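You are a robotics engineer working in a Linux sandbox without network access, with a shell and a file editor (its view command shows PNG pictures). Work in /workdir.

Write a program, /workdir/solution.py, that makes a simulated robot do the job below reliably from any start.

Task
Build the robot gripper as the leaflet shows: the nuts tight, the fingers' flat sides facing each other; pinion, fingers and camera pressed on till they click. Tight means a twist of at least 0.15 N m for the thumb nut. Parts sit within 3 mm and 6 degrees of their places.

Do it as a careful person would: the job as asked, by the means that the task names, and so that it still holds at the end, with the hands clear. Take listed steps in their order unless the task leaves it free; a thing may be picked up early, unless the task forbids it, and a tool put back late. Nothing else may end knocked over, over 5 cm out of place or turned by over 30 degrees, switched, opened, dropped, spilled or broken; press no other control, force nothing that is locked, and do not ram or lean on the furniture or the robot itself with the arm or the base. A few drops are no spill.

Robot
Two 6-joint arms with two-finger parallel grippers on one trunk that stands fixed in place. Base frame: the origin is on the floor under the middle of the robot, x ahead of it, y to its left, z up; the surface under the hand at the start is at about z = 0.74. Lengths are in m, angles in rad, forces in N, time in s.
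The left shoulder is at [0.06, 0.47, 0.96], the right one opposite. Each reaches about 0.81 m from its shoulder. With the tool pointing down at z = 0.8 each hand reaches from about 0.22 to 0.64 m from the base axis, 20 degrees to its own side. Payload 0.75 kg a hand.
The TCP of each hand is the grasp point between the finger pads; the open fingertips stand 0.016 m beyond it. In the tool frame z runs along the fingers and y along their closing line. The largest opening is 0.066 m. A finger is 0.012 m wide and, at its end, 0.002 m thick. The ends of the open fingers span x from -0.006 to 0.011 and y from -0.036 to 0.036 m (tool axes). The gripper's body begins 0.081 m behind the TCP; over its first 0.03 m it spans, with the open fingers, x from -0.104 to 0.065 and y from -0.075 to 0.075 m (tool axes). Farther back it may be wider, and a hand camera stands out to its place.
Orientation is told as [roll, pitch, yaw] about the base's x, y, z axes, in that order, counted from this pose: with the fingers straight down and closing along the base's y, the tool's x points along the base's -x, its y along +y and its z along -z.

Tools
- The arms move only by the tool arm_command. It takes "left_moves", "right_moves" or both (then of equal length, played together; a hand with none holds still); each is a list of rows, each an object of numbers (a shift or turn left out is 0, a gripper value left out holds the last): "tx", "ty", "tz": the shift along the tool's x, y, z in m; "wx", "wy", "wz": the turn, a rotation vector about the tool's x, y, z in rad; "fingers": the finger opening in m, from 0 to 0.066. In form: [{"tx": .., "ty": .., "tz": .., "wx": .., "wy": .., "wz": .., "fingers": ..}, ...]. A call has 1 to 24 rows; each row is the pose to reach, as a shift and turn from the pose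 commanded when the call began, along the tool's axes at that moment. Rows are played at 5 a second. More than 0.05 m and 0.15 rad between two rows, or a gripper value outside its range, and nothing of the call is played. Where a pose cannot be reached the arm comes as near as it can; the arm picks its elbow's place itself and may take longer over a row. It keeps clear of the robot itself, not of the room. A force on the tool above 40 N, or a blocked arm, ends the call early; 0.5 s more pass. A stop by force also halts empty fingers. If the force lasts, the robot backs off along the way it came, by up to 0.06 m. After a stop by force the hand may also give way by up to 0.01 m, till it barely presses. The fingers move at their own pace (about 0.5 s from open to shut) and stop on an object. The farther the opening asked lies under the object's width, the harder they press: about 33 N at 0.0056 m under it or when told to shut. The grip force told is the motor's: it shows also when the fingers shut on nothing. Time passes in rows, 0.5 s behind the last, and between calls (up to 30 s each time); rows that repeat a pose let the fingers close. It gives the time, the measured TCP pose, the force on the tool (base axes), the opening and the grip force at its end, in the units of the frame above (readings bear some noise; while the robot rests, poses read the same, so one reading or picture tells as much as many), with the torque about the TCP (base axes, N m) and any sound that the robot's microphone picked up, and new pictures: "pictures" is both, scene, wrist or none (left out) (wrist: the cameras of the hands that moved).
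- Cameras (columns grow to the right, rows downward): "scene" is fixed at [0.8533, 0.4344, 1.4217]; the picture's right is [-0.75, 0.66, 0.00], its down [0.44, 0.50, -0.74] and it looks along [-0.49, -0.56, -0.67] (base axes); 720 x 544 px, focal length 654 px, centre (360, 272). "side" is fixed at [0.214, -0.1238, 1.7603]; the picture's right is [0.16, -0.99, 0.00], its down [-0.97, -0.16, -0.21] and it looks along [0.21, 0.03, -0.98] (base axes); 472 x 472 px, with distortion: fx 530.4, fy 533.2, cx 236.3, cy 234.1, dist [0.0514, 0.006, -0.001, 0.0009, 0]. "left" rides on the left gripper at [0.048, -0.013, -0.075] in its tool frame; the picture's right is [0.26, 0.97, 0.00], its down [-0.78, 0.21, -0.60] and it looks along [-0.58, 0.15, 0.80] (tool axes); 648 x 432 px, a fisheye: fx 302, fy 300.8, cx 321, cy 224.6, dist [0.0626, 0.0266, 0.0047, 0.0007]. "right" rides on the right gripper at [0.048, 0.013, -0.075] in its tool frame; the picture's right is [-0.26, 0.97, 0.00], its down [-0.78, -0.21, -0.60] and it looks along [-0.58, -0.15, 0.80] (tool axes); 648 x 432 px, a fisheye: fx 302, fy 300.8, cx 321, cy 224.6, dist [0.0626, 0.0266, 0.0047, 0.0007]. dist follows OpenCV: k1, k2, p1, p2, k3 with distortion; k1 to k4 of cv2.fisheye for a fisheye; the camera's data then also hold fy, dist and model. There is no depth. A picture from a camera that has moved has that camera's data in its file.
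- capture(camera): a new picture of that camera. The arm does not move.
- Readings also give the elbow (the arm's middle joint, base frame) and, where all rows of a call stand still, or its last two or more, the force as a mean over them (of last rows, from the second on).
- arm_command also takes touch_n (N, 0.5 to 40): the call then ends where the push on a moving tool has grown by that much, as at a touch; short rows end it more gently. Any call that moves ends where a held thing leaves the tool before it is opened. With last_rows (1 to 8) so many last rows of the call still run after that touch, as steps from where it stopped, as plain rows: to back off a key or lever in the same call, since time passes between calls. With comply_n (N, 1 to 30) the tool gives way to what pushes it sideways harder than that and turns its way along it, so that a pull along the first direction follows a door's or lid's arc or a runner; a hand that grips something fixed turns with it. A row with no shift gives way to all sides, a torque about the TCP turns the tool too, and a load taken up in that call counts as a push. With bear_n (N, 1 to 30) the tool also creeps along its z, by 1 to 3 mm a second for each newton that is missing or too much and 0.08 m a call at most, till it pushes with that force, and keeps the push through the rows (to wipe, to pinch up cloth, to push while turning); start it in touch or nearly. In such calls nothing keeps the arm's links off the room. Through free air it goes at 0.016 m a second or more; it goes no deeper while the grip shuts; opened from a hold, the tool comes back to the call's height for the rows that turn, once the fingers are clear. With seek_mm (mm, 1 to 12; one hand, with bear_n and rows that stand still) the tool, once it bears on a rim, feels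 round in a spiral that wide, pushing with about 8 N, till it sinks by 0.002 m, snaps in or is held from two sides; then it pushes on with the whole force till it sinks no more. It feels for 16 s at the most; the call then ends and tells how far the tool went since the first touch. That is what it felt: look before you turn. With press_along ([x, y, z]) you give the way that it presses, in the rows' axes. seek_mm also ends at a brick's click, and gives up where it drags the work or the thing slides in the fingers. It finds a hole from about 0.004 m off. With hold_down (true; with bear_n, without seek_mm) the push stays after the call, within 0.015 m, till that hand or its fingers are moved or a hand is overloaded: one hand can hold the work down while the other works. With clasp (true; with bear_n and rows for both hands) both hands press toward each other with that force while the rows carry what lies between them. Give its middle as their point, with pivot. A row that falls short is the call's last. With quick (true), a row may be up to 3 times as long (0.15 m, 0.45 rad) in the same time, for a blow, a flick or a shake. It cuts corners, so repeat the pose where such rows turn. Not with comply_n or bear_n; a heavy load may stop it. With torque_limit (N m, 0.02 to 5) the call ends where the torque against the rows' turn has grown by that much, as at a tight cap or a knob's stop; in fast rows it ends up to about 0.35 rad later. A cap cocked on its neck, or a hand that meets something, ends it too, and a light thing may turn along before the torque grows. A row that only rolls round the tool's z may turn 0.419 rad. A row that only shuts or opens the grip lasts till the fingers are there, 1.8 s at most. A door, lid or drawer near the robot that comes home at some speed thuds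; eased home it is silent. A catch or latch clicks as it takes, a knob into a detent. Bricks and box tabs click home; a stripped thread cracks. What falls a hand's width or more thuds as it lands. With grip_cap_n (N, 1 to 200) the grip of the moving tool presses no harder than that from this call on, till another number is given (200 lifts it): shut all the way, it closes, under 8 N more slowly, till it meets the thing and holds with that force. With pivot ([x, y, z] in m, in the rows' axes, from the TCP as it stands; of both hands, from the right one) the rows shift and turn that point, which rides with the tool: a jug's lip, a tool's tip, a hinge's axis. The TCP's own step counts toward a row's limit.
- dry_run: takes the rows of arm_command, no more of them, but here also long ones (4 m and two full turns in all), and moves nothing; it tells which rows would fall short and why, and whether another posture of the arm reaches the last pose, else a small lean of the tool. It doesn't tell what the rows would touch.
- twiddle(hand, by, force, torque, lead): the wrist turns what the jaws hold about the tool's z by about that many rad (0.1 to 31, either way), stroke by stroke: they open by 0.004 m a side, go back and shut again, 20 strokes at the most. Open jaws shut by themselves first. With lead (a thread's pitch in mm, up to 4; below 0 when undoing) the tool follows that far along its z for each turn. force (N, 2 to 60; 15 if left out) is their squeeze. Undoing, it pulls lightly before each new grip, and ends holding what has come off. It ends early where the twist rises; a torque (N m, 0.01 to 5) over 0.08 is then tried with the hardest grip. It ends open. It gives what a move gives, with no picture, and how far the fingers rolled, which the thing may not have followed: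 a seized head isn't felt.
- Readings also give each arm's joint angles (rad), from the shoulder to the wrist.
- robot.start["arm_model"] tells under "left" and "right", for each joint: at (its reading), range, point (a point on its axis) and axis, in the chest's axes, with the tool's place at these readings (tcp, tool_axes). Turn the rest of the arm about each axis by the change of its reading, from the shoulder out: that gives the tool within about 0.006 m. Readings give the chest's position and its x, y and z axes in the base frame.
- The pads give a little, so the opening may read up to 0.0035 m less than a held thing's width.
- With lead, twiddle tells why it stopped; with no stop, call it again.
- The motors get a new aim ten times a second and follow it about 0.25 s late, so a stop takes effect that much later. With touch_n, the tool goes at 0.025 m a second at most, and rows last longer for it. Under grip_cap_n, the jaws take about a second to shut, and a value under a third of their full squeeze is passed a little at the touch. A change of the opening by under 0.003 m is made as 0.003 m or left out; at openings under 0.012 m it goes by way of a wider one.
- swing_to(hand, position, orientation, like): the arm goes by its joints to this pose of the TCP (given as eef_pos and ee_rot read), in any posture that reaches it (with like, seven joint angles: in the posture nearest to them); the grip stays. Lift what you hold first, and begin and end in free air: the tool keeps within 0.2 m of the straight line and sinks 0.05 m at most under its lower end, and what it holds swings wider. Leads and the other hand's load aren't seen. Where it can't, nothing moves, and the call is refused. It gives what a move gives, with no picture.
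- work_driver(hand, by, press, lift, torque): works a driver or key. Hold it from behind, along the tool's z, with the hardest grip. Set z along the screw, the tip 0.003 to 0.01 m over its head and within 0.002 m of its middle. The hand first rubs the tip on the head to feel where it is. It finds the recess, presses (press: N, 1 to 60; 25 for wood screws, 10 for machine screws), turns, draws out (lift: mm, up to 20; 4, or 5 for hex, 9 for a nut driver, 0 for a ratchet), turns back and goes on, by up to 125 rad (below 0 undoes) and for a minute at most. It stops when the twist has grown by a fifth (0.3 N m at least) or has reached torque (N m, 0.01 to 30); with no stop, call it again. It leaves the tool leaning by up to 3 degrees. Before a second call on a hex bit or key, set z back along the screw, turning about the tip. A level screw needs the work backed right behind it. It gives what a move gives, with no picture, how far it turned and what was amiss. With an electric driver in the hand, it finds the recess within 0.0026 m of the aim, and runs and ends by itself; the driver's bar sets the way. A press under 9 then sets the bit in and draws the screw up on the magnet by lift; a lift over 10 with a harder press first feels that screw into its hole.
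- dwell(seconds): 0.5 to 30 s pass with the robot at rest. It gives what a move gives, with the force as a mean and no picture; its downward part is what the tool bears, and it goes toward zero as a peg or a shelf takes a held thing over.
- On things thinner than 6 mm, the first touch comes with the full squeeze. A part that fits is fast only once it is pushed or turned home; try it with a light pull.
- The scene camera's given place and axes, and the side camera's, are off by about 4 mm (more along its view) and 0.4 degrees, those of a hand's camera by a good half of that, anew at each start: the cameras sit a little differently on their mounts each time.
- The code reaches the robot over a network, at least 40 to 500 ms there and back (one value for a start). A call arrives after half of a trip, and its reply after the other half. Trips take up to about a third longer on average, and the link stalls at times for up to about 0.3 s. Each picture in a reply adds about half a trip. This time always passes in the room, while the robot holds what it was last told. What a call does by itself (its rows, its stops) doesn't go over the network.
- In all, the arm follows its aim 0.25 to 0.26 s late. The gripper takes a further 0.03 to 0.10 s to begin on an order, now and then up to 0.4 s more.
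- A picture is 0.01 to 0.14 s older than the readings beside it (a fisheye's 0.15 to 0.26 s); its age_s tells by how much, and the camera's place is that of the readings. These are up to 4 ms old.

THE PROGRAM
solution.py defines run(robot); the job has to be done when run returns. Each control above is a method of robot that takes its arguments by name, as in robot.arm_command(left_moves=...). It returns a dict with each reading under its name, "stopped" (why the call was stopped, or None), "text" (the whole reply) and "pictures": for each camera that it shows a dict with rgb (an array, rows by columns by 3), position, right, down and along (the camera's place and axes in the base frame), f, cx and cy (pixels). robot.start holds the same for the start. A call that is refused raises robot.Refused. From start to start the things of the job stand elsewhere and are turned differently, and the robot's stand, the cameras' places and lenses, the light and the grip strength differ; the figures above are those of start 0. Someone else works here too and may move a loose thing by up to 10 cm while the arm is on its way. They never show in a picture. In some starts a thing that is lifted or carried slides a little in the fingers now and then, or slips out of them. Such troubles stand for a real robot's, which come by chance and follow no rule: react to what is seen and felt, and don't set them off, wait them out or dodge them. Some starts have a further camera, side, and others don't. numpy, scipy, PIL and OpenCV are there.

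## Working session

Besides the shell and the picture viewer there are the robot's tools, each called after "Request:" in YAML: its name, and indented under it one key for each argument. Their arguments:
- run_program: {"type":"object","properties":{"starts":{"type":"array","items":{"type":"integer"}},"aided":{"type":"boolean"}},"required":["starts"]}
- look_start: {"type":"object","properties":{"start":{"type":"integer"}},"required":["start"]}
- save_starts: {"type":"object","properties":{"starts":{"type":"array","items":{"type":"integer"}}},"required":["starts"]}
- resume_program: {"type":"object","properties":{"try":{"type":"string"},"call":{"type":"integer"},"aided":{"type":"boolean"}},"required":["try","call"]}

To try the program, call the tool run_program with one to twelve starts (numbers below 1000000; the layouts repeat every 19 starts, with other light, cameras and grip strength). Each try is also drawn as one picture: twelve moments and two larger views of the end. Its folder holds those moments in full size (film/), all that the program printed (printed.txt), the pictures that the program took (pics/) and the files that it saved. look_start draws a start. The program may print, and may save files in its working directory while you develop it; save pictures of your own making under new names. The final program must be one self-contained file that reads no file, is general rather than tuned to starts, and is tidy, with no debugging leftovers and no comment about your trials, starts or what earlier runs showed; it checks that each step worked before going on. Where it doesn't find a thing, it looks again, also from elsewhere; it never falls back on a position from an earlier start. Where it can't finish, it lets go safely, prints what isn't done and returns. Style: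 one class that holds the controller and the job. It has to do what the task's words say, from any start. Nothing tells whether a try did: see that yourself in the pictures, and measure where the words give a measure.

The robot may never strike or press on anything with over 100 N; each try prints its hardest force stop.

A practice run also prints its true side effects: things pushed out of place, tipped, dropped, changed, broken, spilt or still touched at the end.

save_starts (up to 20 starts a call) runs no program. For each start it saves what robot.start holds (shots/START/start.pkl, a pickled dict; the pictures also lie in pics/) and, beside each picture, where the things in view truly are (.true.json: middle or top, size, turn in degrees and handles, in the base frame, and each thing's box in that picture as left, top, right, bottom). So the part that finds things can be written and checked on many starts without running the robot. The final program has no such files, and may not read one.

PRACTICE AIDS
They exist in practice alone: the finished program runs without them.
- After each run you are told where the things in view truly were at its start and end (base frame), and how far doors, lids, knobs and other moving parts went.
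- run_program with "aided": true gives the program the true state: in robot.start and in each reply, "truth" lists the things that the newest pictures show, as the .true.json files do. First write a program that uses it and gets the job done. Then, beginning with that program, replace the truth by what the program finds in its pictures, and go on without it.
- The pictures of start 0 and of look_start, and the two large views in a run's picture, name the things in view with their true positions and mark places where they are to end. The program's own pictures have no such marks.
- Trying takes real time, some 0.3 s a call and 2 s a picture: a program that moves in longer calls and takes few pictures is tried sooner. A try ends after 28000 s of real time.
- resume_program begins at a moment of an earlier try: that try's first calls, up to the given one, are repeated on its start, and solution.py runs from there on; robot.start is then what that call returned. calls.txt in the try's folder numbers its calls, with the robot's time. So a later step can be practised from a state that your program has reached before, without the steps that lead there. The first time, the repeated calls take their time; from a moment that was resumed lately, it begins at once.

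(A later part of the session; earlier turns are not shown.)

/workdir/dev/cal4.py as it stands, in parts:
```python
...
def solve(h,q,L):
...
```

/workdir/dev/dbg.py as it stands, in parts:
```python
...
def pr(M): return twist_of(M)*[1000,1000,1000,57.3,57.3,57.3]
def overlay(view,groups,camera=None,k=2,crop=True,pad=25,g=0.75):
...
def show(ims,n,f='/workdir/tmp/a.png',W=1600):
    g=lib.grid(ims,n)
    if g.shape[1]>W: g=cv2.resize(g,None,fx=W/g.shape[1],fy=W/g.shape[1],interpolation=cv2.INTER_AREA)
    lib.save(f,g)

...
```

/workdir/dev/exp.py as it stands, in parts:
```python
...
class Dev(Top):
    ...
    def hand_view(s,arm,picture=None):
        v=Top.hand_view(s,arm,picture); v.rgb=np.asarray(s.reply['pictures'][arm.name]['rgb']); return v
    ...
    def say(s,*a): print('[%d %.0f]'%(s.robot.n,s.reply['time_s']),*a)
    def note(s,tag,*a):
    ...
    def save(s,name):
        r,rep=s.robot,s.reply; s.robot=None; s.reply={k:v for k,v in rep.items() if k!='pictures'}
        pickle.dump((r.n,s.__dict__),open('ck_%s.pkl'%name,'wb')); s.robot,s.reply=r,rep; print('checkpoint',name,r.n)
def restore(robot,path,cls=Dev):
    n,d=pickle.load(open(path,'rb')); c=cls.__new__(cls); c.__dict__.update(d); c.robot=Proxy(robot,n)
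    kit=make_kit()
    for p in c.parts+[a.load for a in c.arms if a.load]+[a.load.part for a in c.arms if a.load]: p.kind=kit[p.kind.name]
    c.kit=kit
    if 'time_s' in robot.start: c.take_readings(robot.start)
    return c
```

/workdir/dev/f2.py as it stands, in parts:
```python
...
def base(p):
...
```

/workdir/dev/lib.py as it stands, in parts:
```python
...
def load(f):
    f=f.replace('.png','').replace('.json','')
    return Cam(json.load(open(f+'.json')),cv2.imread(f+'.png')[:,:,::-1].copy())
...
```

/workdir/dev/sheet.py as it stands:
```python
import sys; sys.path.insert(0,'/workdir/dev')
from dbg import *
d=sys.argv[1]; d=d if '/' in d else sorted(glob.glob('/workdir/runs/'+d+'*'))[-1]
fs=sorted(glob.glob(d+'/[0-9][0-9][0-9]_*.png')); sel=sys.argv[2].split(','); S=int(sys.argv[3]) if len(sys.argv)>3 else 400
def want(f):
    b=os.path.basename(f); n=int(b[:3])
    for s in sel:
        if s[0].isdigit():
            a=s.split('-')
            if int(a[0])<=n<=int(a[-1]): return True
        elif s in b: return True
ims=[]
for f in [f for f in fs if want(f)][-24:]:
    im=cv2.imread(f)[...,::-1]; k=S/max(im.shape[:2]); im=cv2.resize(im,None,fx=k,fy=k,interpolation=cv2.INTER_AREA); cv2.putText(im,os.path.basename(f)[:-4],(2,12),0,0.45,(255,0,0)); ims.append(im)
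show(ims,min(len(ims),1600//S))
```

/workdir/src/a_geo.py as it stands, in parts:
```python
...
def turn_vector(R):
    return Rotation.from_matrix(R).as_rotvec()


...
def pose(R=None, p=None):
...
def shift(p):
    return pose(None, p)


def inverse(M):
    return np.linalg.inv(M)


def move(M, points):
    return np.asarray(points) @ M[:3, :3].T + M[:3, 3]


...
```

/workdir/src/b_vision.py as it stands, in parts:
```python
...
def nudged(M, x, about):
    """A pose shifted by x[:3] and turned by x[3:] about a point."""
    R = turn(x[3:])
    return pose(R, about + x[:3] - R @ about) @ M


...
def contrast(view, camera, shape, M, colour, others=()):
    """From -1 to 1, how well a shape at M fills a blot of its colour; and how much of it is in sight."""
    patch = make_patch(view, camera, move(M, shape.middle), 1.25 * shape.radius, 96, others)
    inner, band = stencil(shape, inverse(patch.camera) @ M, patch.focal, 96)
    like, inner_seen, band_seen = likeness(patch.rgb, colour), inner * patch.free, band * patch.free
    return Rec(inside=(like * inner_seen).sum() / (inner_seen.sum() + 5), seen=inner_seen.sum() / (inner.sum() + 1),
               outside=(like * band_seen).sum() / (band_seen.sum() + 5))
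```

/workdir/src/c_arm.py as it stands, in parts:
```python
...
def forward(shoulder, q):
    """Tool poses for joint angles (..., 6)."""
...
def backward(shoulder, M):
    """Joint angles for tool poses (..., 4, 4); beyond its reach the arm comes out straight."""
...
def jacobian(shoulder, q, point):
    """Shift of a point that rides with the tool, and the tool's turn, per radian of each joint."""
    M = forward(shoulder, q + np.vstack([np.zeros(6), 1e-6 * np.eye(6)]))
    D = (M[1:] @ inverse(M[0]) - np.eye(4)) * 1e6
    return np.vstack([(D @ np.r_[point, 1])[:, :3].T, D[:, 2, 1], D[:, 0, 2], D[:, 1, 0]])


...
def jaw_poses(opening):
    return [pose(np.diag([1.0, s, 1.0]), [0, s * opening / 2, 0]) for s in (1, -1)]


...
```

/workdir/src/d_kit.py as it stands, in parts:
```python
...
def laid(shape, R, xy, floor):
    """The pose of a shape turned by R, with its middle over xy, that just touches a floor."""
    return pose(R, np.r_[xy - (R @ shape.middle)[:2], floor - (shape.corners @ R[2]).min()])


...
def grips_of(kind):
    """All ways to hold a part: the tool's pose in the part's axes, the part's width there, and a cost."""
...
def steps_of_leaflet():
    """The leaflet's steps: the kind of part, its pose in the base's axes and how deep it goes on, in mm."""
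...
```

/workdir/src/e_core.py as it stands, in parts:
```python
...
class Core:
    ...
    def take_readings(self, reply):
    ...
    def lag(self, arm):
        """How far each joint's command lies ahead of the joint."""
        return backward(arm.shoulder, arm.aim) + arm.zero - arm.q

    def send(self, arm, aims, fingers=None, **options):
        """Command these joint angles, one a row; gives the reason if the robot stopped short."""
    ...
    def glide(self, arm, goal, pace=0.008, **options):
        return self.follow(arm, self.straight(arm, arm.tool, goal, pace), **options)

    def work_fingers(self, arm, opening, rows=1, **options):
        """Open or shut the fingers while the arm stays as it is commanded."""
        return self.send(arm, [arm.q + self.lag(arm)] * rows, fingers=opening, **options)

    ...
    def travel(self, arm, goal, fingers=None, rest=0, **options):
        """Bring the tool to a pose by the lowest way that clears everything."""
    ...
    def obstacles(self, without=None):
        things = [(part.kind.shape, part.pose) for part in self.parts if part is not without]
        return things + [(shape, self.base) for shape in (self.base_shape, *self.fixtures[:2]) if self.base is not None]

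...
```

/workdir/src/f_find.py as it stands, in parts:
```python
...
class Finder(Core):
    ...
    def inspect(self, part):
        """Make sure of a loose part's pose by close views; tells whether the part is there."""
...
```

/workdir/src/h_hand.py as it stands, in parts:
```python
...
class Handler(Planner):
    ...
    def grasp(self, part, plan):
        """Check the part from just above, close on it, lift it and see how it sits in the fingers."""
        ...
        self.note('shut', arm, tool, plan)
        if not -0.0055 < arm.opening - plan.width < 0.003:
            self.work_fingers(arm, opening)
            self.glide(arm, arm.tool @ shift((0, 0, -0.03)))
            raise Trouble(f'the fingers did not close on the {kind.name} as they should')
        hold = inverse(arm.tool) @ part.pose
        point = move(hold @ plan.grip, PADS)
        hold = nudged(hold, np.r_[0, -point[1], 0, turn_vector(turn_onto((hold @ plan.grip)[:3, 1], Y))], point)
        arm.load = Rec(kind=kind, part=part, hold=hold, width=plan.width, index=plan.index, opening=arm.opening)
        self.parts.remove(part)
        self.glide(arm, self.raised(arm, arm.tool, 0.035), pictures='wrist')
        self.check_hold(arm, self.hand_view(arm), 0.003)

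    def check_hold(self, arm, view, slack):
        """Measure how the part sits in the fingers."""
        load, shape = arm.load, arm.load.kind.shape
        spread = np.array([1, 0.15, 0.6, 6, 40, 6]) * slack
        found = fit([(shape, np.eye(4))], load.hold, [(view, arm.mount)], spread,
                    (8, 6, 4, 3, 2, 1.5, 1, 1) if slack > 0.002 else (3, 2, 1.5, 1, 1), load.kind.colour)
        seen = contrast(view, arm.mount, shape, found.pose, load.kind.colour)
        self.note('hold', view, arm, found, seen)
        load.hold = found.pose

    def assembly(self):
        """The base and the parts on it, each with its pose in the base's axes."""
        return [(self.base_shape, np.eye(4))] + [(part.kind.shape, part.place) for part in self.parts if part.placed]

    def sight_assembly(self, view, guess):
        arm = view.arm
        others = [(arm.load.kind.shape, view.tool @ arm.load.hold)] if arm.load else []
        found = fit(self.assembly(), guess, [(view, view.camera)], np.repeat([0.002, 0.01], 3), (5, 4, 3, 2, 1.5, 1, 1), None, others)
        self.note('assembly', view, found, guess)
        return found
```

View /workdir/tmp/a.png

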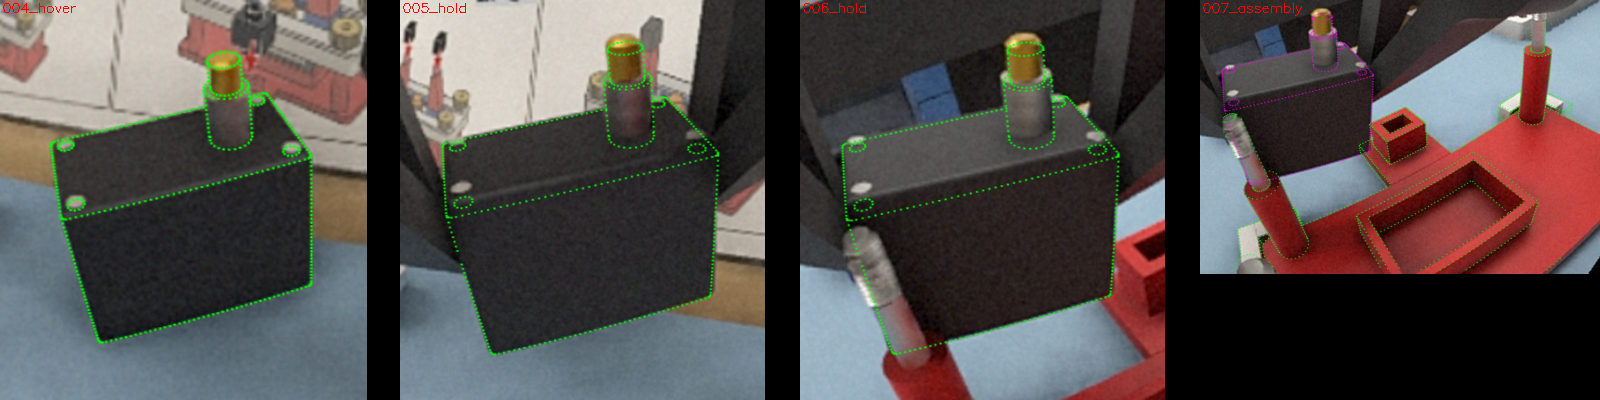

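```bash
cd /workdir; ls runs/015_start0/pics | tail -14 | tr '\n' ' '; sed -n '33,46p' runs/015_start0/calls.txt | cut -c1-200; cat >> dev/exp.py <<'E'
def load_ck(path):
    n,d=pickle.load(open(path,'rb')); c=Dev.__new__(Dev); c.__dict__.update(d); return c
def hand_pic(c,arm,f):
    raw=cv2.imread(f)[...,::-1].copy()
    return Rec(rgb=raw,image=cv2.GaussianBlur(raw.astype('f4'),(0,0),0.7),lens=arm.lens,camera=arm.mount,gain=arm.gain,covers=[(JAW,inverse(arm.mount)@N,0.7*MM) for N in jaw_poses(arm.opening)])
E
cat > dev/t_hold.py <<'E'
import sys; sys.path.insert(0,'/workdir/dev')
from exp import *
c=load_ck('runs/015_start0/ck_hover.pkl'); arm=c.arms[0]; L=arm.load; sh=L.kind.shape; ims=[]
g=grips_of(c.kit['servo']).poses[L.index]; H0=shift((-0.0012,0,-0.0016))@inverse(g)
for f in sorted(glob.glob('runs/015_start0/pics/*right.png'))[-4:]:
    v=hand_pic(c,arm,f); R=[]
    for a in np.radians(np.arange(-30,31,5)):
        M=nudged(H0,np.r_[0,0,0,0,a,0],PADS)
        R.append(fit([(sh,np.eye(4))],M,[(v,arm.mount)],(0.003,0.0004,0.003,0.02,0.05,0.02),(8,6,4,3,2,1.5,1,1)))
    b=max(R,key=lambda r:r.support); D=b.pose@inverse(H0); A=(np.eye(3)-D[:3,:3])[np.ix_([0,2],[0,2])]
    print(np.array([r.support for r in R]),pr(D),'pivot',np.linalg.solve(A,D[[0,2],3])*1e3); ims.append(overlay(v,[[(sh,b.pose)]],arm.mount))
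show(ims,4)
E
python dev/t_hold.py
```

```text
046_left.json 046_left.png 048_left.json 048_left.png 051_right.json 051_right.png 055_right.json 055_right.png 059_right.json 059_right.png 062_right.json 062_right.png 064_right.json 064_right.png 33 121.5 s arm_command
34 127.5 s arm_command
35 131.6 s arm_command
36 133.5 s arm_command
37 135.1 s arm_command
38 136.7 s arm_command
39 142.5 s arm_command
40 144.1 s arm_command
41 147.5 s arm_command
42 150.8 s arm_command
43 154.5 s arm_command
44 157.7 s arm_command
45 161.1 s arm_command
[0.3  0.27 0.33 0.4  0.62 0.62 0.62 0.63 0.63 0.51 0.35 0.34 0.36] [-0.99 -0.25  0.16 -0.58  1.08  0.08] pivot [ 7.88 52.46]
[0.3  0.26 0.32 0.36 0.51 0.56 0.57 0.57 0.57 0.5  0.37 0.28 0.29] [-1.   -0.32  0.19 -1.    0.65 -0.25] pivot [14.94 88.36]
[0.3  0.23 0.31 0.35 0.51 0.58 0.58 0.58 0.58 0.44 0.36 0.37 0.38] [-1.07 -0.45  0.45 -0.7  -0.01 -0.07] pivot [-2993.57 -4354.93]
[0.28 0.28 0.32 0.31 0.51 0.57 0.6  0.6  0.6  0.5  0.37 0.29 0.35] [-1.19 -0.4   0.2  -0.94  0.77  0.2 ] pivot [13.16 88.57]
```

View /workdir/tmp/a.png

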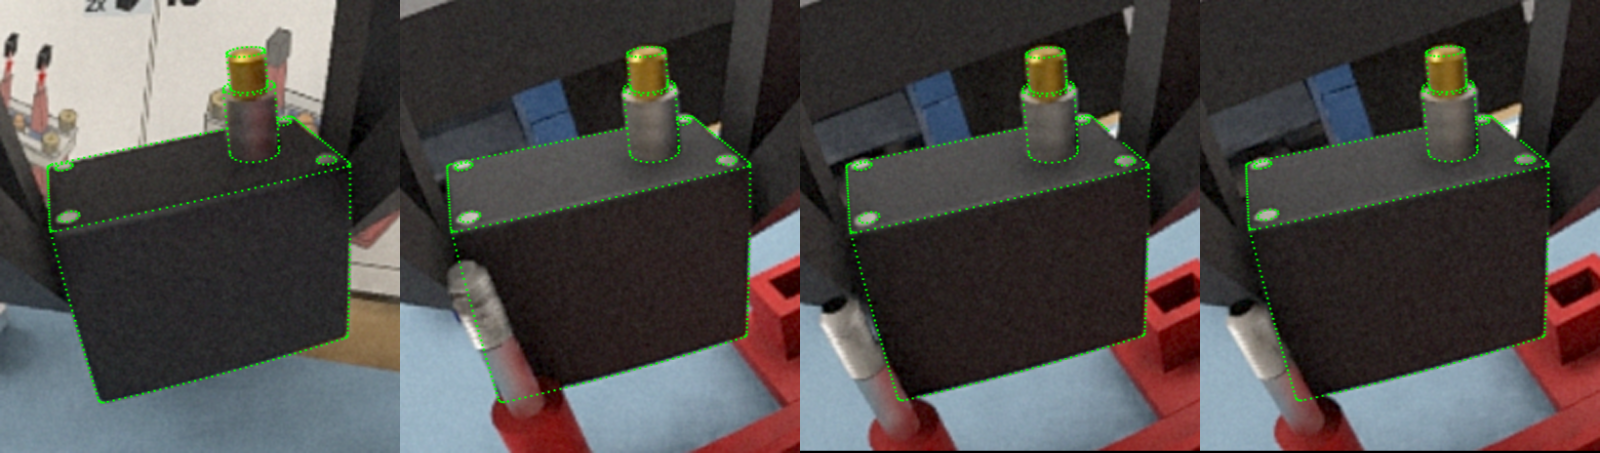

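```bash
cd /workdir; python - <<'E'
s=open('src/h_hand.py').read()
a=s.index("    def check_hold("); b=s.index("    def assembly(")
s=s[:a]+'''    def check_hold(self, arm, view):
        """Measure how the part sits in the fingers; it may have slid or turned between them."""
        load, shape = arm.load, arm.load.kind.shape
        others = [(other, inverse(view.tool) @ M) for other, M in self.obstacles()]
        bodies, sights, spread = [(shape, np.eye(4))], [(view, arm.mount)], (0.002, 0.0003, 0.001, 0.01, 0.03, 0.01)
        found = fit(bodies, load.hold, sights, spread, (4, 3, 2, 1.5, 1, 1), None, others)
        if found.support < 0.8 * load.support:
            for x, z, a in itertools.product((0, -0.003, 0.003), (0, 0.003), (0, -0.12, 0.12, -0.3, 0.3)):
                guess = nudged(load.hold, np.array([x, 0, z, 0, a, 0]), PADS)
                other = fit(bodies, guess, sights, np.multiply(spread, 2), (7, 5, 3, 2, 1.5, 1, 1), None, others)
                if other.support > found.support + 0.03:
                    found = other
        seen = contrast(view, arm.mount, shape, found.pose, load.kind.colour)
        self.note('hold', view, arm, found, seen)
        load.hold, load.support = found.pose, found.support

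    def put_down(self, arm, place):
        """Set the held part on the mat and leave it."""
        load, shape = arm.load, arm.load.kind.shape
        place = laid(shape, place[:3, :3], move(place, shape.middle)[:2], self.base[2, 3] - 0.5 * MM)
        tool = place @ inverse(load.hold)
        self.travel(arm, shift((0, 0, 0.012)) @ tool)
        self.glide(arm, tool, 0.003)
        self.let_go(arm, 0.004)

    def let_go(self, arm, gap):
        load = arm.load
        load.part.pose = arm.tool @ load.hold
        self.work_fingers(arm, min(WIDEST, load.width + 2 * gap))
        arm.load = None
        self.parts.append(load.part)
        self.glide(arm, arm.tool @ shift((0, 0, -0.03)))

'''+s[b:]
s=s.replace("self.check_hold(arm, self.hand_view(arm), 0.003)","self.check_hold(arm, self.hand_view(arm))")
s=s.replace("index=plan.index, opening=arm.opening)","index=plan.index, opening=arm.opening, support=0.65)")
s+='''
    def fetch(self, step):
        """Bring a part into a hand that can fit it; gives that arm and the part's goal in the base's axes."""
        kind = self.kit[step.name]
        part = next(part for part in self.parts if part.kind is kind and not part.placed)
        while True:
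            self.inspect(part)
            plan = self.plan(part, self.base @ step.place @ kind.alike, step.depth + 0.01, [])
            self.note('log', 'plan', plan.arm.name, plan.final, [round(np.degrees(np.arccos(-(M @ plan.grip)[2, 2]))) for M in (part.pose, plan.place)])
            self.grasp(part, plan)
            if plan.final:
                return plan.arm, inverse(self.base) @ plan.place
            self.put_down(plan.arm, plan.place)

    def observe(self, arm, job):
        """From the last picture: the part's pose relative to its goal, in the base's axes."""
        view = self.hand_view(arm)
        self.check_hold(arm, view)
        job.base = self.sight_assembly(view, job.base).pose
        return self.misplacement(arm, job)

    def misplacement(self, arm, job):
        at = inverse(job.base) @ arm.tool @ arm.load.hold
        spin = turn_vector(at[:3, :3] @ job.goal[:3, :3].T)
        return np.r_[at[:3, 3] - job.goal[:3, 3], spin]

    def tool_for(self, arm, job, offset):
        return job.base @ shift(offset) @ job.goal @ inverse(arm.load.hold)
'''
open('src/h_hand.py','w').write(s)
E
cat > solution.py <<'E'
import sys; sys.path.insert(0,'/workdir/dev')
from exp import *
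K=np.array([1e3]*3+[57.3]*3)
def run(robot):
    c=restore(robot,'/workdir/runs/015_start0/ck_survey.pkl')
    st=steps_of_leaflet()[0]; arm,goal=c.fetch(st); job=Rec(base=c.base,goal=goal)
    c.travel(arm,c.tool_for(arm,job,(0,0,st.depth+0.012)),rest=1,pictures='wrist'); c.say('err',c.observe(arm,job)*K)
    c.quiet=('hold','assembly')
    for i in range(3):
        if i: c.glide(arm,c.tool_for(arm,job,(0,0,st.depth+0.011)),0.004)
        c.glide(arm,c.tool_for(arm,job,(0,0,st.depth+0.003)),0.003,rest=1,pictures='wrist'); c.say('err',c.observe(arm,job)*K)
    c.job=job; c.save('hover')
E
```

```text
(no output)
```

Request:
resume_program:
  try: "015_start0"
  call: 29

```text
start 0: the program ran to its end; ended at 163 s after 24 calls; force stops 0; side effects: grip servo is still touched; picture: runs/016_start0/film.png
truly, at the start (base frame, m): servo middle [0.559, -0.009, 0.776], turned 127.0 degrees; rack track middle [0.348, 0.115, 0.758], turned -90.0 degrees; rack middle [0.328, -0.158, 0.763], turned 104.0 degrees; keeper strip middle [0.506, 0.115, 0.764], turned -90.0 degrees; fingertip pad middle [0.375, -0.343, 0.761], turned -147.0 degrees; rack middle [0.359, -0.423, 0.763], turned -11.0 degrees; keeper strip middle [0.552, 0.115, 0.764], turned -90.0 degrees; fingertip pad middle [0.294, -0.239, 0.761], turned -22.0 degrees; pinion middle [0.386, 0.238, 0.758], turned 90.0 degrees; finger middle [0.433, -0.255, 0.782], turned -90.0 degrees; finger middle [0.433, -0.31, 0.782], turned -90.0 degrees; thumb nut middle [0.538, -0.343, 0.758], turned -116.0 degrees; thumb nut middle [0.54, -0.073, 0.758], turned -53.0 degrees; thumb nut middle [0.478, -0.407, 0.758], turned 142.0 degrees; thumb nut middle [0.526, -0.242, 0.758], turned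 -81.0 degrees; wrist camera middle [0.476, 0.259, 0.771], turned 28.0 degrees
truly, at the end (base frame, m): servo middle [0.462, -0.111, 0.795], turned -90.0 degrees; rack track middle [0.348, 0.115, 0.758], turned -90.0 degrees; rack middle [0.328, -0.158, 0.763], turned 104.0 degrees; keeper strip middle [0.506, 0.115, 0.764], turned -90.0 degrees; fingertip pad middle [0.375, -0.343, 0.761], turned -147.0 degrees; rack middle [0.359, -0.423, 0.763], turned -11.0 degrees; keeper strip middle [0.552, 0.115, 0.764], turned -90.0 degrees; fingertip pad middle [0.294, -0.239, 0.761], turned -22.0 degrees; pinion middle [0.386, 0.238, 0.758], turned 90.0 degrees; finger middle [0.433, -0.255, 0.782], turned -90.0 degrees; finger middle [0.433, -0.31, 0.782], turned -90.0 degrees; thumb nut middle [0.538, -0.343, 0.758], turned -116.0 degrees; thumb nut middle [0.54, -0.073, 0.758], turned -53.0 degrees; thumb nut middle [0.478, -0.407, 0.758], turned 142.0 degrees; thumb nut middle [0.526, -0.242, 0.758], turned -81.0 degrees; wrist camera middle [0.476, 0.259, 0.771], turned 28.0 degrees
[30 98] inspect servo 0.96 rival 0.84 tilt 0 [97. 90. 26.]
[32 106] inspect servo 0.88 rival 0.83 tilt 0 [97. 90. 26.]
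[32 106] plan right False [30, 30]
[34 120] hover 1.02 [-0.7  0.2 -0.8  0.3  0.6 -0.2]
[35 122] down [ 1.   0.8  1.6 -0.1  0.2  0.1]
[36 124] shut right [0.6 0.2 1.4 0.2 0.5 0.1] open 44.0 of 45.0 33.2
[37 126] hold sup 0.62 n 404 in 0.76 seen 0.90 [ 0.3 -0.1 -0.5  0.1 -0.2  0.1]
[42 138] inspect servo 1.04 rival 0.95 tilt 0 [-115.   71.   25.]
[42 138] plan right True [0, 0]
[43 144] hover 0.99 [-0.3  0.1  0.2 -0.2  0.3  0.7]
[44 145] down [-0.9 -1.8  0.2  0.2  0.  -0.1]
[45 146] shut right [-0.8 -1.6  0.5  0.2  0.1 -0.1] open 22.9 of 24.0 32.9
[46 148] hold sup 0.64 n 373 in 0.69 seen 0.89 [ 0.1 -0.1  0.6 -0.3  0.1  0.3]
[48 156] hold sup 0.62 n 373 in 0.57 seen 0.89 [ 0.1  0.  -0.1 -0.  -0.3  0.1]
[48 156] assembly sup 0.77 n 554 [ 0.1 -0.2 -0.6 -0.1 -0.1 -0. ]
[48 156] err [-0.2   1.15 25.08 -0.09 -0.04  0.11]
[49 157] err [ 0.23  1.53 15.14 -0.37 -0.1   0.06]
[51 160] err [-2.02  0.56 14.75 -0.21  0.25  0.05]
[53 163] err [-0.69  0.41 14.49 -0.27  0.17  0.24]
checkpoint hover 53
```

```bash
cd /workdir; cat > solution.py <<'E'
import sys; sys.path.insert(0,'/workdir/dev')
from exp import *
K=np.array([1e3]*3+[57.3]*3)
def run(robot):
    c=restore(robot,'/workdir/runs/016_start0/ck_hover.pkl'); job=c.job; arm=c.arms[0]; c.quiet=('hold','assembly'); st=steps_of_leaflet()[0]
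    for off in ((0,0),(2,0),(0,2),(-1.5,1.5),(1,-1)):
        off=np.array(off)*MM
        c.glide(arm,c.tool_for(arm,job,(*off,st.depth+0.011)),0.004)
        c.glide(arm,c.tool_for(arm,job,(*off,st.depth+0.002)),0.003,rest=1,pictures='wrist'); c.say('before',c.observe(arm,job)*K,c.lag(arm)*1e3,arm.force)
        r=c.robot.arm_command(right_moves=[{'tz':0.0}]*3,bear_n=10,seek_mm=4,pictures='wrist'); c.take_readings(r)
        print(r['stopped'],'|',[l for l in r['text'].split('\n') if not l.startswith(('left','right','chest','time'))])
        c.say('after',c.observe(arm,job)*K,arm.force); q=arm.q; arm.aim=arm.read
        c.take_readings(c.robot.arm_command(right_moves=[{'tz':0.0}]*3)); print('  rest',(arm.q-q)*1e3,arm.force)
        c.glide(arm,shift((0,0,0.012))@arm.tool,0.003)
E
```

```text
(no output)
```

Request:
resume_program:
  try: "016_start0"
  call: 53

```text
start 0: the program ran to its end; ended at 283 s after 25 calls; force stops 0; side effects: grip servo is still touched; picture: runs/017_start0/film.png
truly, at the start (base frame, m): servo middle [0.559, -0.009, 0.776], turned 127.0 degrees; rack track middle [0.348, 0.115, 0.758], turned -90.0 degrees; rack middle [0.328, -0.158, 0.763], turned 104.0 degrees; keeper strip middle [0.506, 0.115, 0.764], turned -90.0 degrees; fingertip pad middle [0.375, -0.343, 0.761], turned -147.0 degrees; rack middle [0.359, -0.423, 0.763], turned -11.0 degrees; keeper strip middle [0.552, 0.115, 0.764], turned -90.0 degrees; fingertip pad middle [0.294, -0.239, 0.761], turned -22.0 degrees; pinion middle [0.386, 0.238, 0.758], turned 90.0 degrees; finger middle [0.433, -0.255, 0.782], turned -90.0 degrees; finger middle [0.433, -0.31, 0.782], turned -90.0 degrees; thumb nut middle [0.538, -0.343, 0.758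], turned -116.0 degrees; thumb nut middle [0.54, -0.073, 0.758], turned -53.0 degrees; thumb nut middle [0.478, -0.407, 0.758], turned 142.0 degrees; thumb nut middle [0.526, -0.242, 0.758], turned -81.0 degrees; wrist camera middle [0.476, 0.259, 0.771], turned 28.0 degrees
truly, at the end (base frame, m): servo middle [0.475, -0.134, 0.794], turned -89.0 degrees; rack track middle [0.348, 0.115, 0.758], turned -90.0 degrees; rack middle [0.329, -0.158, 0.763], turned 104.0 degrees; keeper strip middle [0.506, 0.115, 0.764], turned -90.0 degrees; fingertip pad middle [0.375, -0.343, 0.761], turned -147.0 degrees; rack middle [0.359, -0.423, 0.763], turned -11.0 degrees; keeper strip middle [0.552, 0.115, 0.764], turned -90.0 degrees; fingertip pad middle [0.294, -0.239, 0.761], turned -22.0 degrees; pinion middle [0.386, 0.238, 0.758], turned 90.0 degrees; finger middle [0.433, -0.255, 0.782], turned -90.0 degrees; finger middle [0.433, -0.31, 0.782], turned -90.0 degrees; thumb nut middle [0.538, -0.343, 0.758], turned -116.0 degrees; thumb nut middle [0.54, -0.073, 0.758], turned -53.0 degrees; thumb nut middle [0.478, -0.407, 0.758], turned 142.0 degrees; thumb nut middle [0.526, -0.242, 0.758], turned -81.0 degrees; wrist camera middle [0.476, 0.259, 0.771], turned 28.0 degrees
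[55 166] before [-0.89 -0.26 13.7  -0.09  0.14  0.07] [ 0.37  7.17  7.61  5.26 -9.01 -4.14] [0.2 0.2 3.5]
None | ['the right tool went since the first touch: [0.0, 0.0002, -0.0006]']
[56 184] after [ 0.19  0.28  0.39 -0.24 -0.05  0.71] [7.6 8.1 7.7]
  rest [-0.28 -0.64  0.89  0.   -0.24 -0.29] [7.9 9.1 8.8]
[60 190] before [-0.21 -0.44  8.85 -0.37  0.45  0.86] [ -3.67 -23.04 -15.3   -5.61  10.9    1.03] [11.3 11.8 -3.7]
None | ['the right tool went since the first touch: [-0.0008, -0.0006, -0.0007]']
[61 208] after [-0.07 -0.4   0.47 -0.08 -1.01  0.48] [5.6 4.2 8.3]
  rest [ 0.15 -0.12  0.61 -0.08 -0.54  2.18] [6.4 4.5 9.3]
[65 214] before [-0.2   1.4  12.66 -0.33  0.06  0.15] [ -0.64 -27.4  -10.09   6.42  -4.99   3.5 ] [ 8.6  6.5 -1.9]
None | ['the right tool went since the first touch: [-0.0001, -0.0008, -0.0015]']
[66 233] after [ 0.24  7.   10.92  3.7  -0.41  0.73] [-5.   0.5 11.6]
  rest [-0.17 -0.14  0.27 -0.28 -0.38  4.94] [-4.9  0.4 10. ]
[70 239] before [ 14.47 -16.38  12.28  -0.55  -0.24  -1.2 ] [ 40.63 -10.18  12.63  19.17  -8.29  19.39] [-0.9 -2.3  7.1]
None | ['the right tool went since the first touch: [0.0003, -0.0013, -0.0003]']
[71 256] after [ 14.61 -17.22  12.24   0.26  -0.44  -0.62] [ 3.7  6.7 12.5]
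  rest [-0.16 -0.73  1.43 -1.41 -2.28  3.43] [ 2.3  6.2 11.7]
[75 263] before [ 11.23 -16.6   12.6   -0.61   0.22  -0.08] [34.06  6.78 -9.65  8.97 -7.19 24.15] [-4.9 -5.6 12.4]
None | ['the right tool went since the first touch: [0.0005, -0.0017, 0.0]']
[76 280] after [ 12.09 -17.52  12.55   0.08  -0.12   0.32] [-2.6  0.6  8.7]
  rest [-0.53  0.11 -0.22  0.    0.11 -0.53] [-3.3  1.1  9.6]
```

```bash
cd /workdir
cat > solution.py <<'E'
import sys; sys.path.insert(0,'/workdir/dev')
from exp import *
K=np.array([1e3]*3+[57.3]*3)
def run(robot):
    c=restore(robot,'/workdir/runs/016_start0/ck_hover.pkl'); job=c.job; arm=c.arms[0]; c.quiet=('hold','assembly'); st=steps_of_leaflet()[0]; L=[]
    def log(): L.append((arm.q.copy(),c.lag(arm),np.r_[c.reply['right_ft_force'],c.reply['right_wrist_torque']],arm.shoulder))
    for i in range(6):
        c.glide(arm,c.tool_for(arm,job,(0,0,st.depth-0.004)),0.002,rest=1,pictures='wrist'); e=c.observe(arm,job); c.say('down',e*K,c.lag(arm)*1e3,arm.force); log()
        if e[2]<st.depth-0.002: break
        c.glide(arm,c.tool_for(arm,job,(0,0,st.depth+0.006)),0.003)
    c.glide(arm,c.tool_for(arm,job,(0,0,0)),0.002,rest=1,pictures='wrist'); c.say('in',c.observe(arm,job)*K,c.lag(arm)*1e3,arm.force)
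    q0=arm.q.copy(); J=jacobian(arm.shoulder,q0,arm.tool[:3,3]); k=np.array([43,265,227,78,37,10.4]); rng=np.random.default_rng(0)
    for i in range(30):
        w=np.r_[rng.uniform(-3,3,2),-rng.uniform(4,18),rng.uniform(-0.15,0.15,3)]
        c.send(arm,[q0+J.T@w/k]*5); log(); 
        if i<8: c.say(w,L[-1][2],(arm.q-q0)*1e3)
    c.send(arm,[q0]*2,pictures='wrist'); c.say('end',c.observe(arm,job)*K)
    pickle.dump(L,open('k.pkl','wb'))
    T=np.array([jacobian(s,q,forward(s,q)[:3,3]).T@w for q,l,w,s in L]); X=np.array([l for q,l,w,s in L])
    for j in range(6):
        p=np.polyfit(X[:,j],T[:,j],1); print(j,p,(np.polyval(p,X[:,j])-T[:,j]).std(),X[:,j].std()*1e3)
E
```

```text
(no output)
```

Request:
resume_program:
  try: "016_start0"
  call: 53

```text
start 0: the program ran to its end; ended at 217 s after 33 calls; force stops 0; side effects: grip servo is still touched; picture: runs/018_start0/film.png
truly, at the start (base frame, m): servo middle [0.559, -0.009, 0.776], turned 127.0 degrees; rack track middle [0.348, 0.115, 0.758], turned -90.0 degrees; rack middle [0.328, -0.158, 0.763], turned 104.0 degrees; keeper strip middle [0.506, 0.115, 0.764], turned -90.0 degrees; fingertip pad middle [0.375, -0.343, 0.761], turned -147.0 degrees; rack middle [0.359, -0.423, 0.763], turned -11.0 degrees; keeper strip middle [0.552, 0.115, 0.764], turned -90.0 degrees; fingertip pad middle [0.294, -0.239, 0.761], turned -22.0 degrees; pinion middle [0.386, 0.238, 0.758], turned 90.0 degrees; finger middle [0.433, -0.255, 0.782], turned -90.0 degrees; finger middle [0.433, -0.31, 0.782], turned -90.0 degrees; thumb nut middle [0.538, -0.343, 0.758], turned -116.0 degrees; thumb nut middle [0.54, -0.073, 0.758], turned -53.0 degrees; thumb nut middle [0.478, -0.407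, 0.758], turned 142.0 degrees; thumb nut middle [0.526, -0.242, 0.758], turned -81.0 degrees; wrist camera middle [0.476, 0.259, 0.771], turned 28.0 degrees
truly, at the end (base frame, m): servo middle [0.463, -0.111, 0.781], turned -90.0 degrees; rack track middle [0.348, 0.115, 0.758], turned -90.0 degrees; rack middle [0.328, -0.158, 0.763], turned 104.0 degrees; keeper strip middle [0.506, 0.115, 0.763], turned -90.0 degrees; fingertip pad middle [0.375, -0.343, 0.761], turned -147.0 degrees; rack middle [0.359, -0.423, 0.763], turned -11.0 degrees; keeper strip middle [0.552, 0.115, 0.763], turned -90.0 degrees; fingertip pad middle [0.294, -0.239, 0.761], turned -22.0 degrees; pinion middle [0.386, 0.238, 0.758], turned 90.0 degrees; finger middle [0.433, -0.255, 0.782], turned -90.0 degrees; finger middle [0.433, -0.31, 0.782], turned -90.0 degrees; thumb nut middle [0.538, -0.343, 0.758], turned -116.0 degrees; thumb nut middle [0.54, -0.073, 0.758], turned -53.0 degrees; thumb nut middle [0.478, -0.407, 0.758], turned 142.0 degrees; thumb nut middle [0.526, -0.242, 0.758], turned -81.0 degrees; wrist camera middle [0.476, 0.259, 0.771], turned 28.0 degrees
[54 165] down [-0.19 -0.49  7.51  0.31  0.16  0.04] [ -2.76   5.59  12.13   1.08 -11.98   1.27] [-1.5 -1.6  2.1]
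[55 166] in [ 0.35  0.34  0.58 -0.    0.18  0.03] [ 1.65  6.45  3.3  -4.73 -9.92  2.42] [-10.   -8.3   3.5]
[56 168] [ 0.82 -1.38 -4.57 -0.15  0.09  0.12] [-1.7   1.6   3.3   0.04  0.01 -0.09] [-0.2   0.4   0.   -1.37  4.5  -3.58]
[57 170] [  0.64   1.38 -11.61   0.13   0.09  -0.15] [ 0.3  -0.7  12.2  -0.36  0.06  0.05] [-1.4   0.58  2.2   2.27 -0.56  7.69]
[58 172] [  2.14  -2.8  -14.22  -0.1    0.11   0.01] [-4.6   3.2  11.5   0.11 -0.2   0.04] [-3.1  -0.2   4.09  5.27 -2.7  -3.26]
[59 173] [-1.2  -0.46 -4.4  -0.11  0.05  0.04] [ 7.9   5.7   5.   -0.08 -0.12 -0.04] [ 0.31 -4.18 11.85 -0.65 -8.45  0.49]
[60 175] [  0.69  -0.7  -17.96   0.14   0.06   0.05] [-3.1  -0.5  16.1   0.08 -0.27 -0.03] [-0.97  0.14  4.91  1.93 -1.31 -1.76]
[61 176] [ 1.13 -0.67 -5.89  0.07  0.01 -0.06] [-7.7  -3.1   5.8   0.11 -0.04 -0.05] [-0.96  0.49  2.74  1.99  0.46  1.26]
[62 178] [ -0.08   2.34 -17.08  -0.04   0.02  -0.05] [ 2.6  -2.6  19.4  -0.01  0.25  0.01] [ 1.03  2.26  1.04 -2.5  -0.04  7.05]
[63 180] [ 0.57 -0.97 -9.48  0.12 -0.08  0.04] [ 0.1   1.8  12.2  -0.07  0.18  0.01] [ 0.04  2.52 -0.54  0.41  1.6  -0.09]
[86 217] end [ 0.12  0.13  0.34 -0.33  0.42  0.1 ]
0 [-71.38  -0.11] 0.24530341137510914 23.38247285497293
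1 [-285.84   -0.06] 1.110004064943427 9.614884833209258
2 [-180.75   -0.11] 2.2008025542861476 6.305413379839171
3 [-73.6   -0.04] 0.18829432279211233 6.925426376197046
4 [-109.14   -0.14] 0.6658285127772496 7.955902662950742
5 [-6.68  0.  ] 0.031131184887075263 6.5812990461031795
```

```bash
cd /workdir; cat > solution.py <<'E'
import sys; sys.path.insert(0,'/workdir/dev')
from exp import *
K=np.array([1e3]*3+[57.3]*3)
def run(robot):
    c=restore(robot,'/workdir/runs/016_start0/ck_hover.pkl'); job=c.job; arm=c.arms[0]; c.quiet=('hold','assembly'); st=steps_of_leaflet()[0]; rng=np.random.default_rng(1); out={}
    Q=lambda off:backward(arm.shoulder,c.tool_for(arm,job0,off)); job0=copy.deepcopy(job); h=st.depth+0.004
    for name,side,n in (('vertical',0,5),('side',1,5),('side long',1,10),('dither',2,12)):
        E=[];EE=[]
        for i in range(7):
            off=np.r_[rng.uniform(-1,1,2)*MM,h]; q=Q(off); top=Q(off+(0,0,0.010)); s=np.sign(q-top); low=np.array([8,0,0,14,0,14])*MM*(side==1)
            s[[0,3,5]]=1; lagd=SAG+FRICTION*s*(1,1,1,0,0,0) if side==1 else SAG+FRICTION*s*(0,1,1,0,0,0)
            rows=[top-low*s+SAG-FRICTION*s*(0,1,1,0,0,0)]*2
            for k in range(1,n+1):
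                f=k/n; r=top+(q-top)*f-low*s*max(0,1-f/0.8)+lagd
                if side==2: r=r+np.array([7,0,0,12,14,12])*MM*(1-f)*(-1)**(k//2)
                rows.append(r)
            c.send(arm,rows+rows[-1:],pictures='wrist'); e=c.observe(arm,job); E.append(e-np.r_[off,0,0,0]); EE.append(arm.q-q)
        E=np.array(E)*K; print(name,'mean',E.mean(0),'std',E.std(0),'enc',np.mean(EE,0)*1e3,np.std(EE,0)*1e3)
E
```

```text
(no output)
```

Request:
resume_program:
  try: "016_start0"
  call: 53

```text
start 0: the program ran to its end; ended at 247 s after 28 calls; force stops 0; side effects: grip servo is still touched; picture: runs/019_start0/film.png
truly, at the start (base frame, m): servo middle [0.559, -0.009, 0.776], turned 127.0 degrees; rack track middle [0.348, 0.115, 0.758], turned -90.0 degrees; rack middle [0.328, -0.158, 0.763], turned 104.0 degrees; keeper strip middle [0.506, 0.115, 0.764], turned -90.0 degrees; fingertip pad middle [0.375, -0.343, 0.761], turned -147.0 degrees; rack middle [0.359, -0.423, 0.763], turned -11.0 degrees; keeper strip middle [0.552, 0.115, 0.764], turned -90.0 degrees; fingertip pad middle [0.294, -0.239, 0.761], turned -22.0 degrees; pinion middle [0.386, 0.238, 0.758], turned 90.0 degrees; finger middle [0.433, -0.255, 0.782], turned -90.0 degrees; finger middle [0.433, -0.31, 0.782], turned -90.0 degrees; thumb nut middle [0.538, -0.343, 0.758], turned -116.0 degrees; thumb nut middle [0.54, -0.073, 0.758], turned -53.0 degrees; thumb nut middle [0.478, -0.407, 0.758], turned 142.0 degrees; thumb nut middle [0.526, -0.242, 0.758], turned -81.0 degrees; wrist camera middle [0.476, 0.259, 0.771], turned 28.0 degrees
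truly, at the end (base frame, m): servo middle [0.461, -0.112, 0.795], turned -90.0 degrees; rack track middle [0.348, 0.115, 0.758], turned -90.0 degrees; rack middle [0.328, -0.158, 0.763], turned 104.0 degrees; keeper strip middle [0.506, 0.115, 0.764], turned -90.0 degrees; fingertip pad middle [0.375, -0.343, 0.761], turned -147.0 degrees; rack middle [0.359, -0.423, 0.763], turned -11.0 degrees; keeper strip middle [0.552, 0.115, 0.764], turned -90.0 degrees; fingertip pad middle [0.294, -0.239, 0.761], turned -22.0 degrees; pinion middle [0.386, 0.238, 0.758], turned 90.0 degrees; finger middle [0.433, -0.255, 0.782], turned -90.0 degrees; finger middle [0.433, -0.31, 0.782], turned -90.0 degrees; thumb nut middle [0.538, -0.343, 0.758], turned -116.0 degrees; thumb nut middle [0.54, -0.073, 0.758], turned -53.0 degrees; thumb nut middle [0.478, -0.407, 0.758], turned 142.0 degrees; thumb nut middle [0.526, -0.242, 0.758], turned -81.0 degrees; wrist camera middle [0.476, 0.259, 0.771], turned 28.0 degrees
vertical mean [-1.39 -0.46 -0.97 -0.09  0.4   0.16] std [0.77 0.95 0.6  0.2  0.22 0.11] enc [ 0.31  3.19 -2.36  2.    6.7  -3.39] [0.96 1.02 2.51 0.76 3.25 1.69]
side mean [-0.47 -0.75 -1.26 -0.28  0.42  0.19] std [0.65 0.64 0.89 0.13 0.19 0.03] enc [-0.29  6.54 -7.79  0.04  9.73 -3.64] [0.76 2.36 1.75 0.67 3.54 1.04]
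side long mean [-1.39 -1.08 -1.4  -0.39  0.48  0.23] std [0.81 0.73 0.72 0.22 0.2  0.08] enc [ 0.74  5.15 -4.59 -0.82 10.02 -3.09] [0.98 1.88 2.74 1.26 5.24 1.38]
dither mean [-1.44 -0.47 -1.95 -0.28  0.47  0.04] std [0.75 1.13 0.69 0.41 0.37 0.09] enc [ 0.83  6.66 -5.89  0.97  8.73 -0.26] [1.17 2.07 2.64 1.73 4.81 1.61]
```

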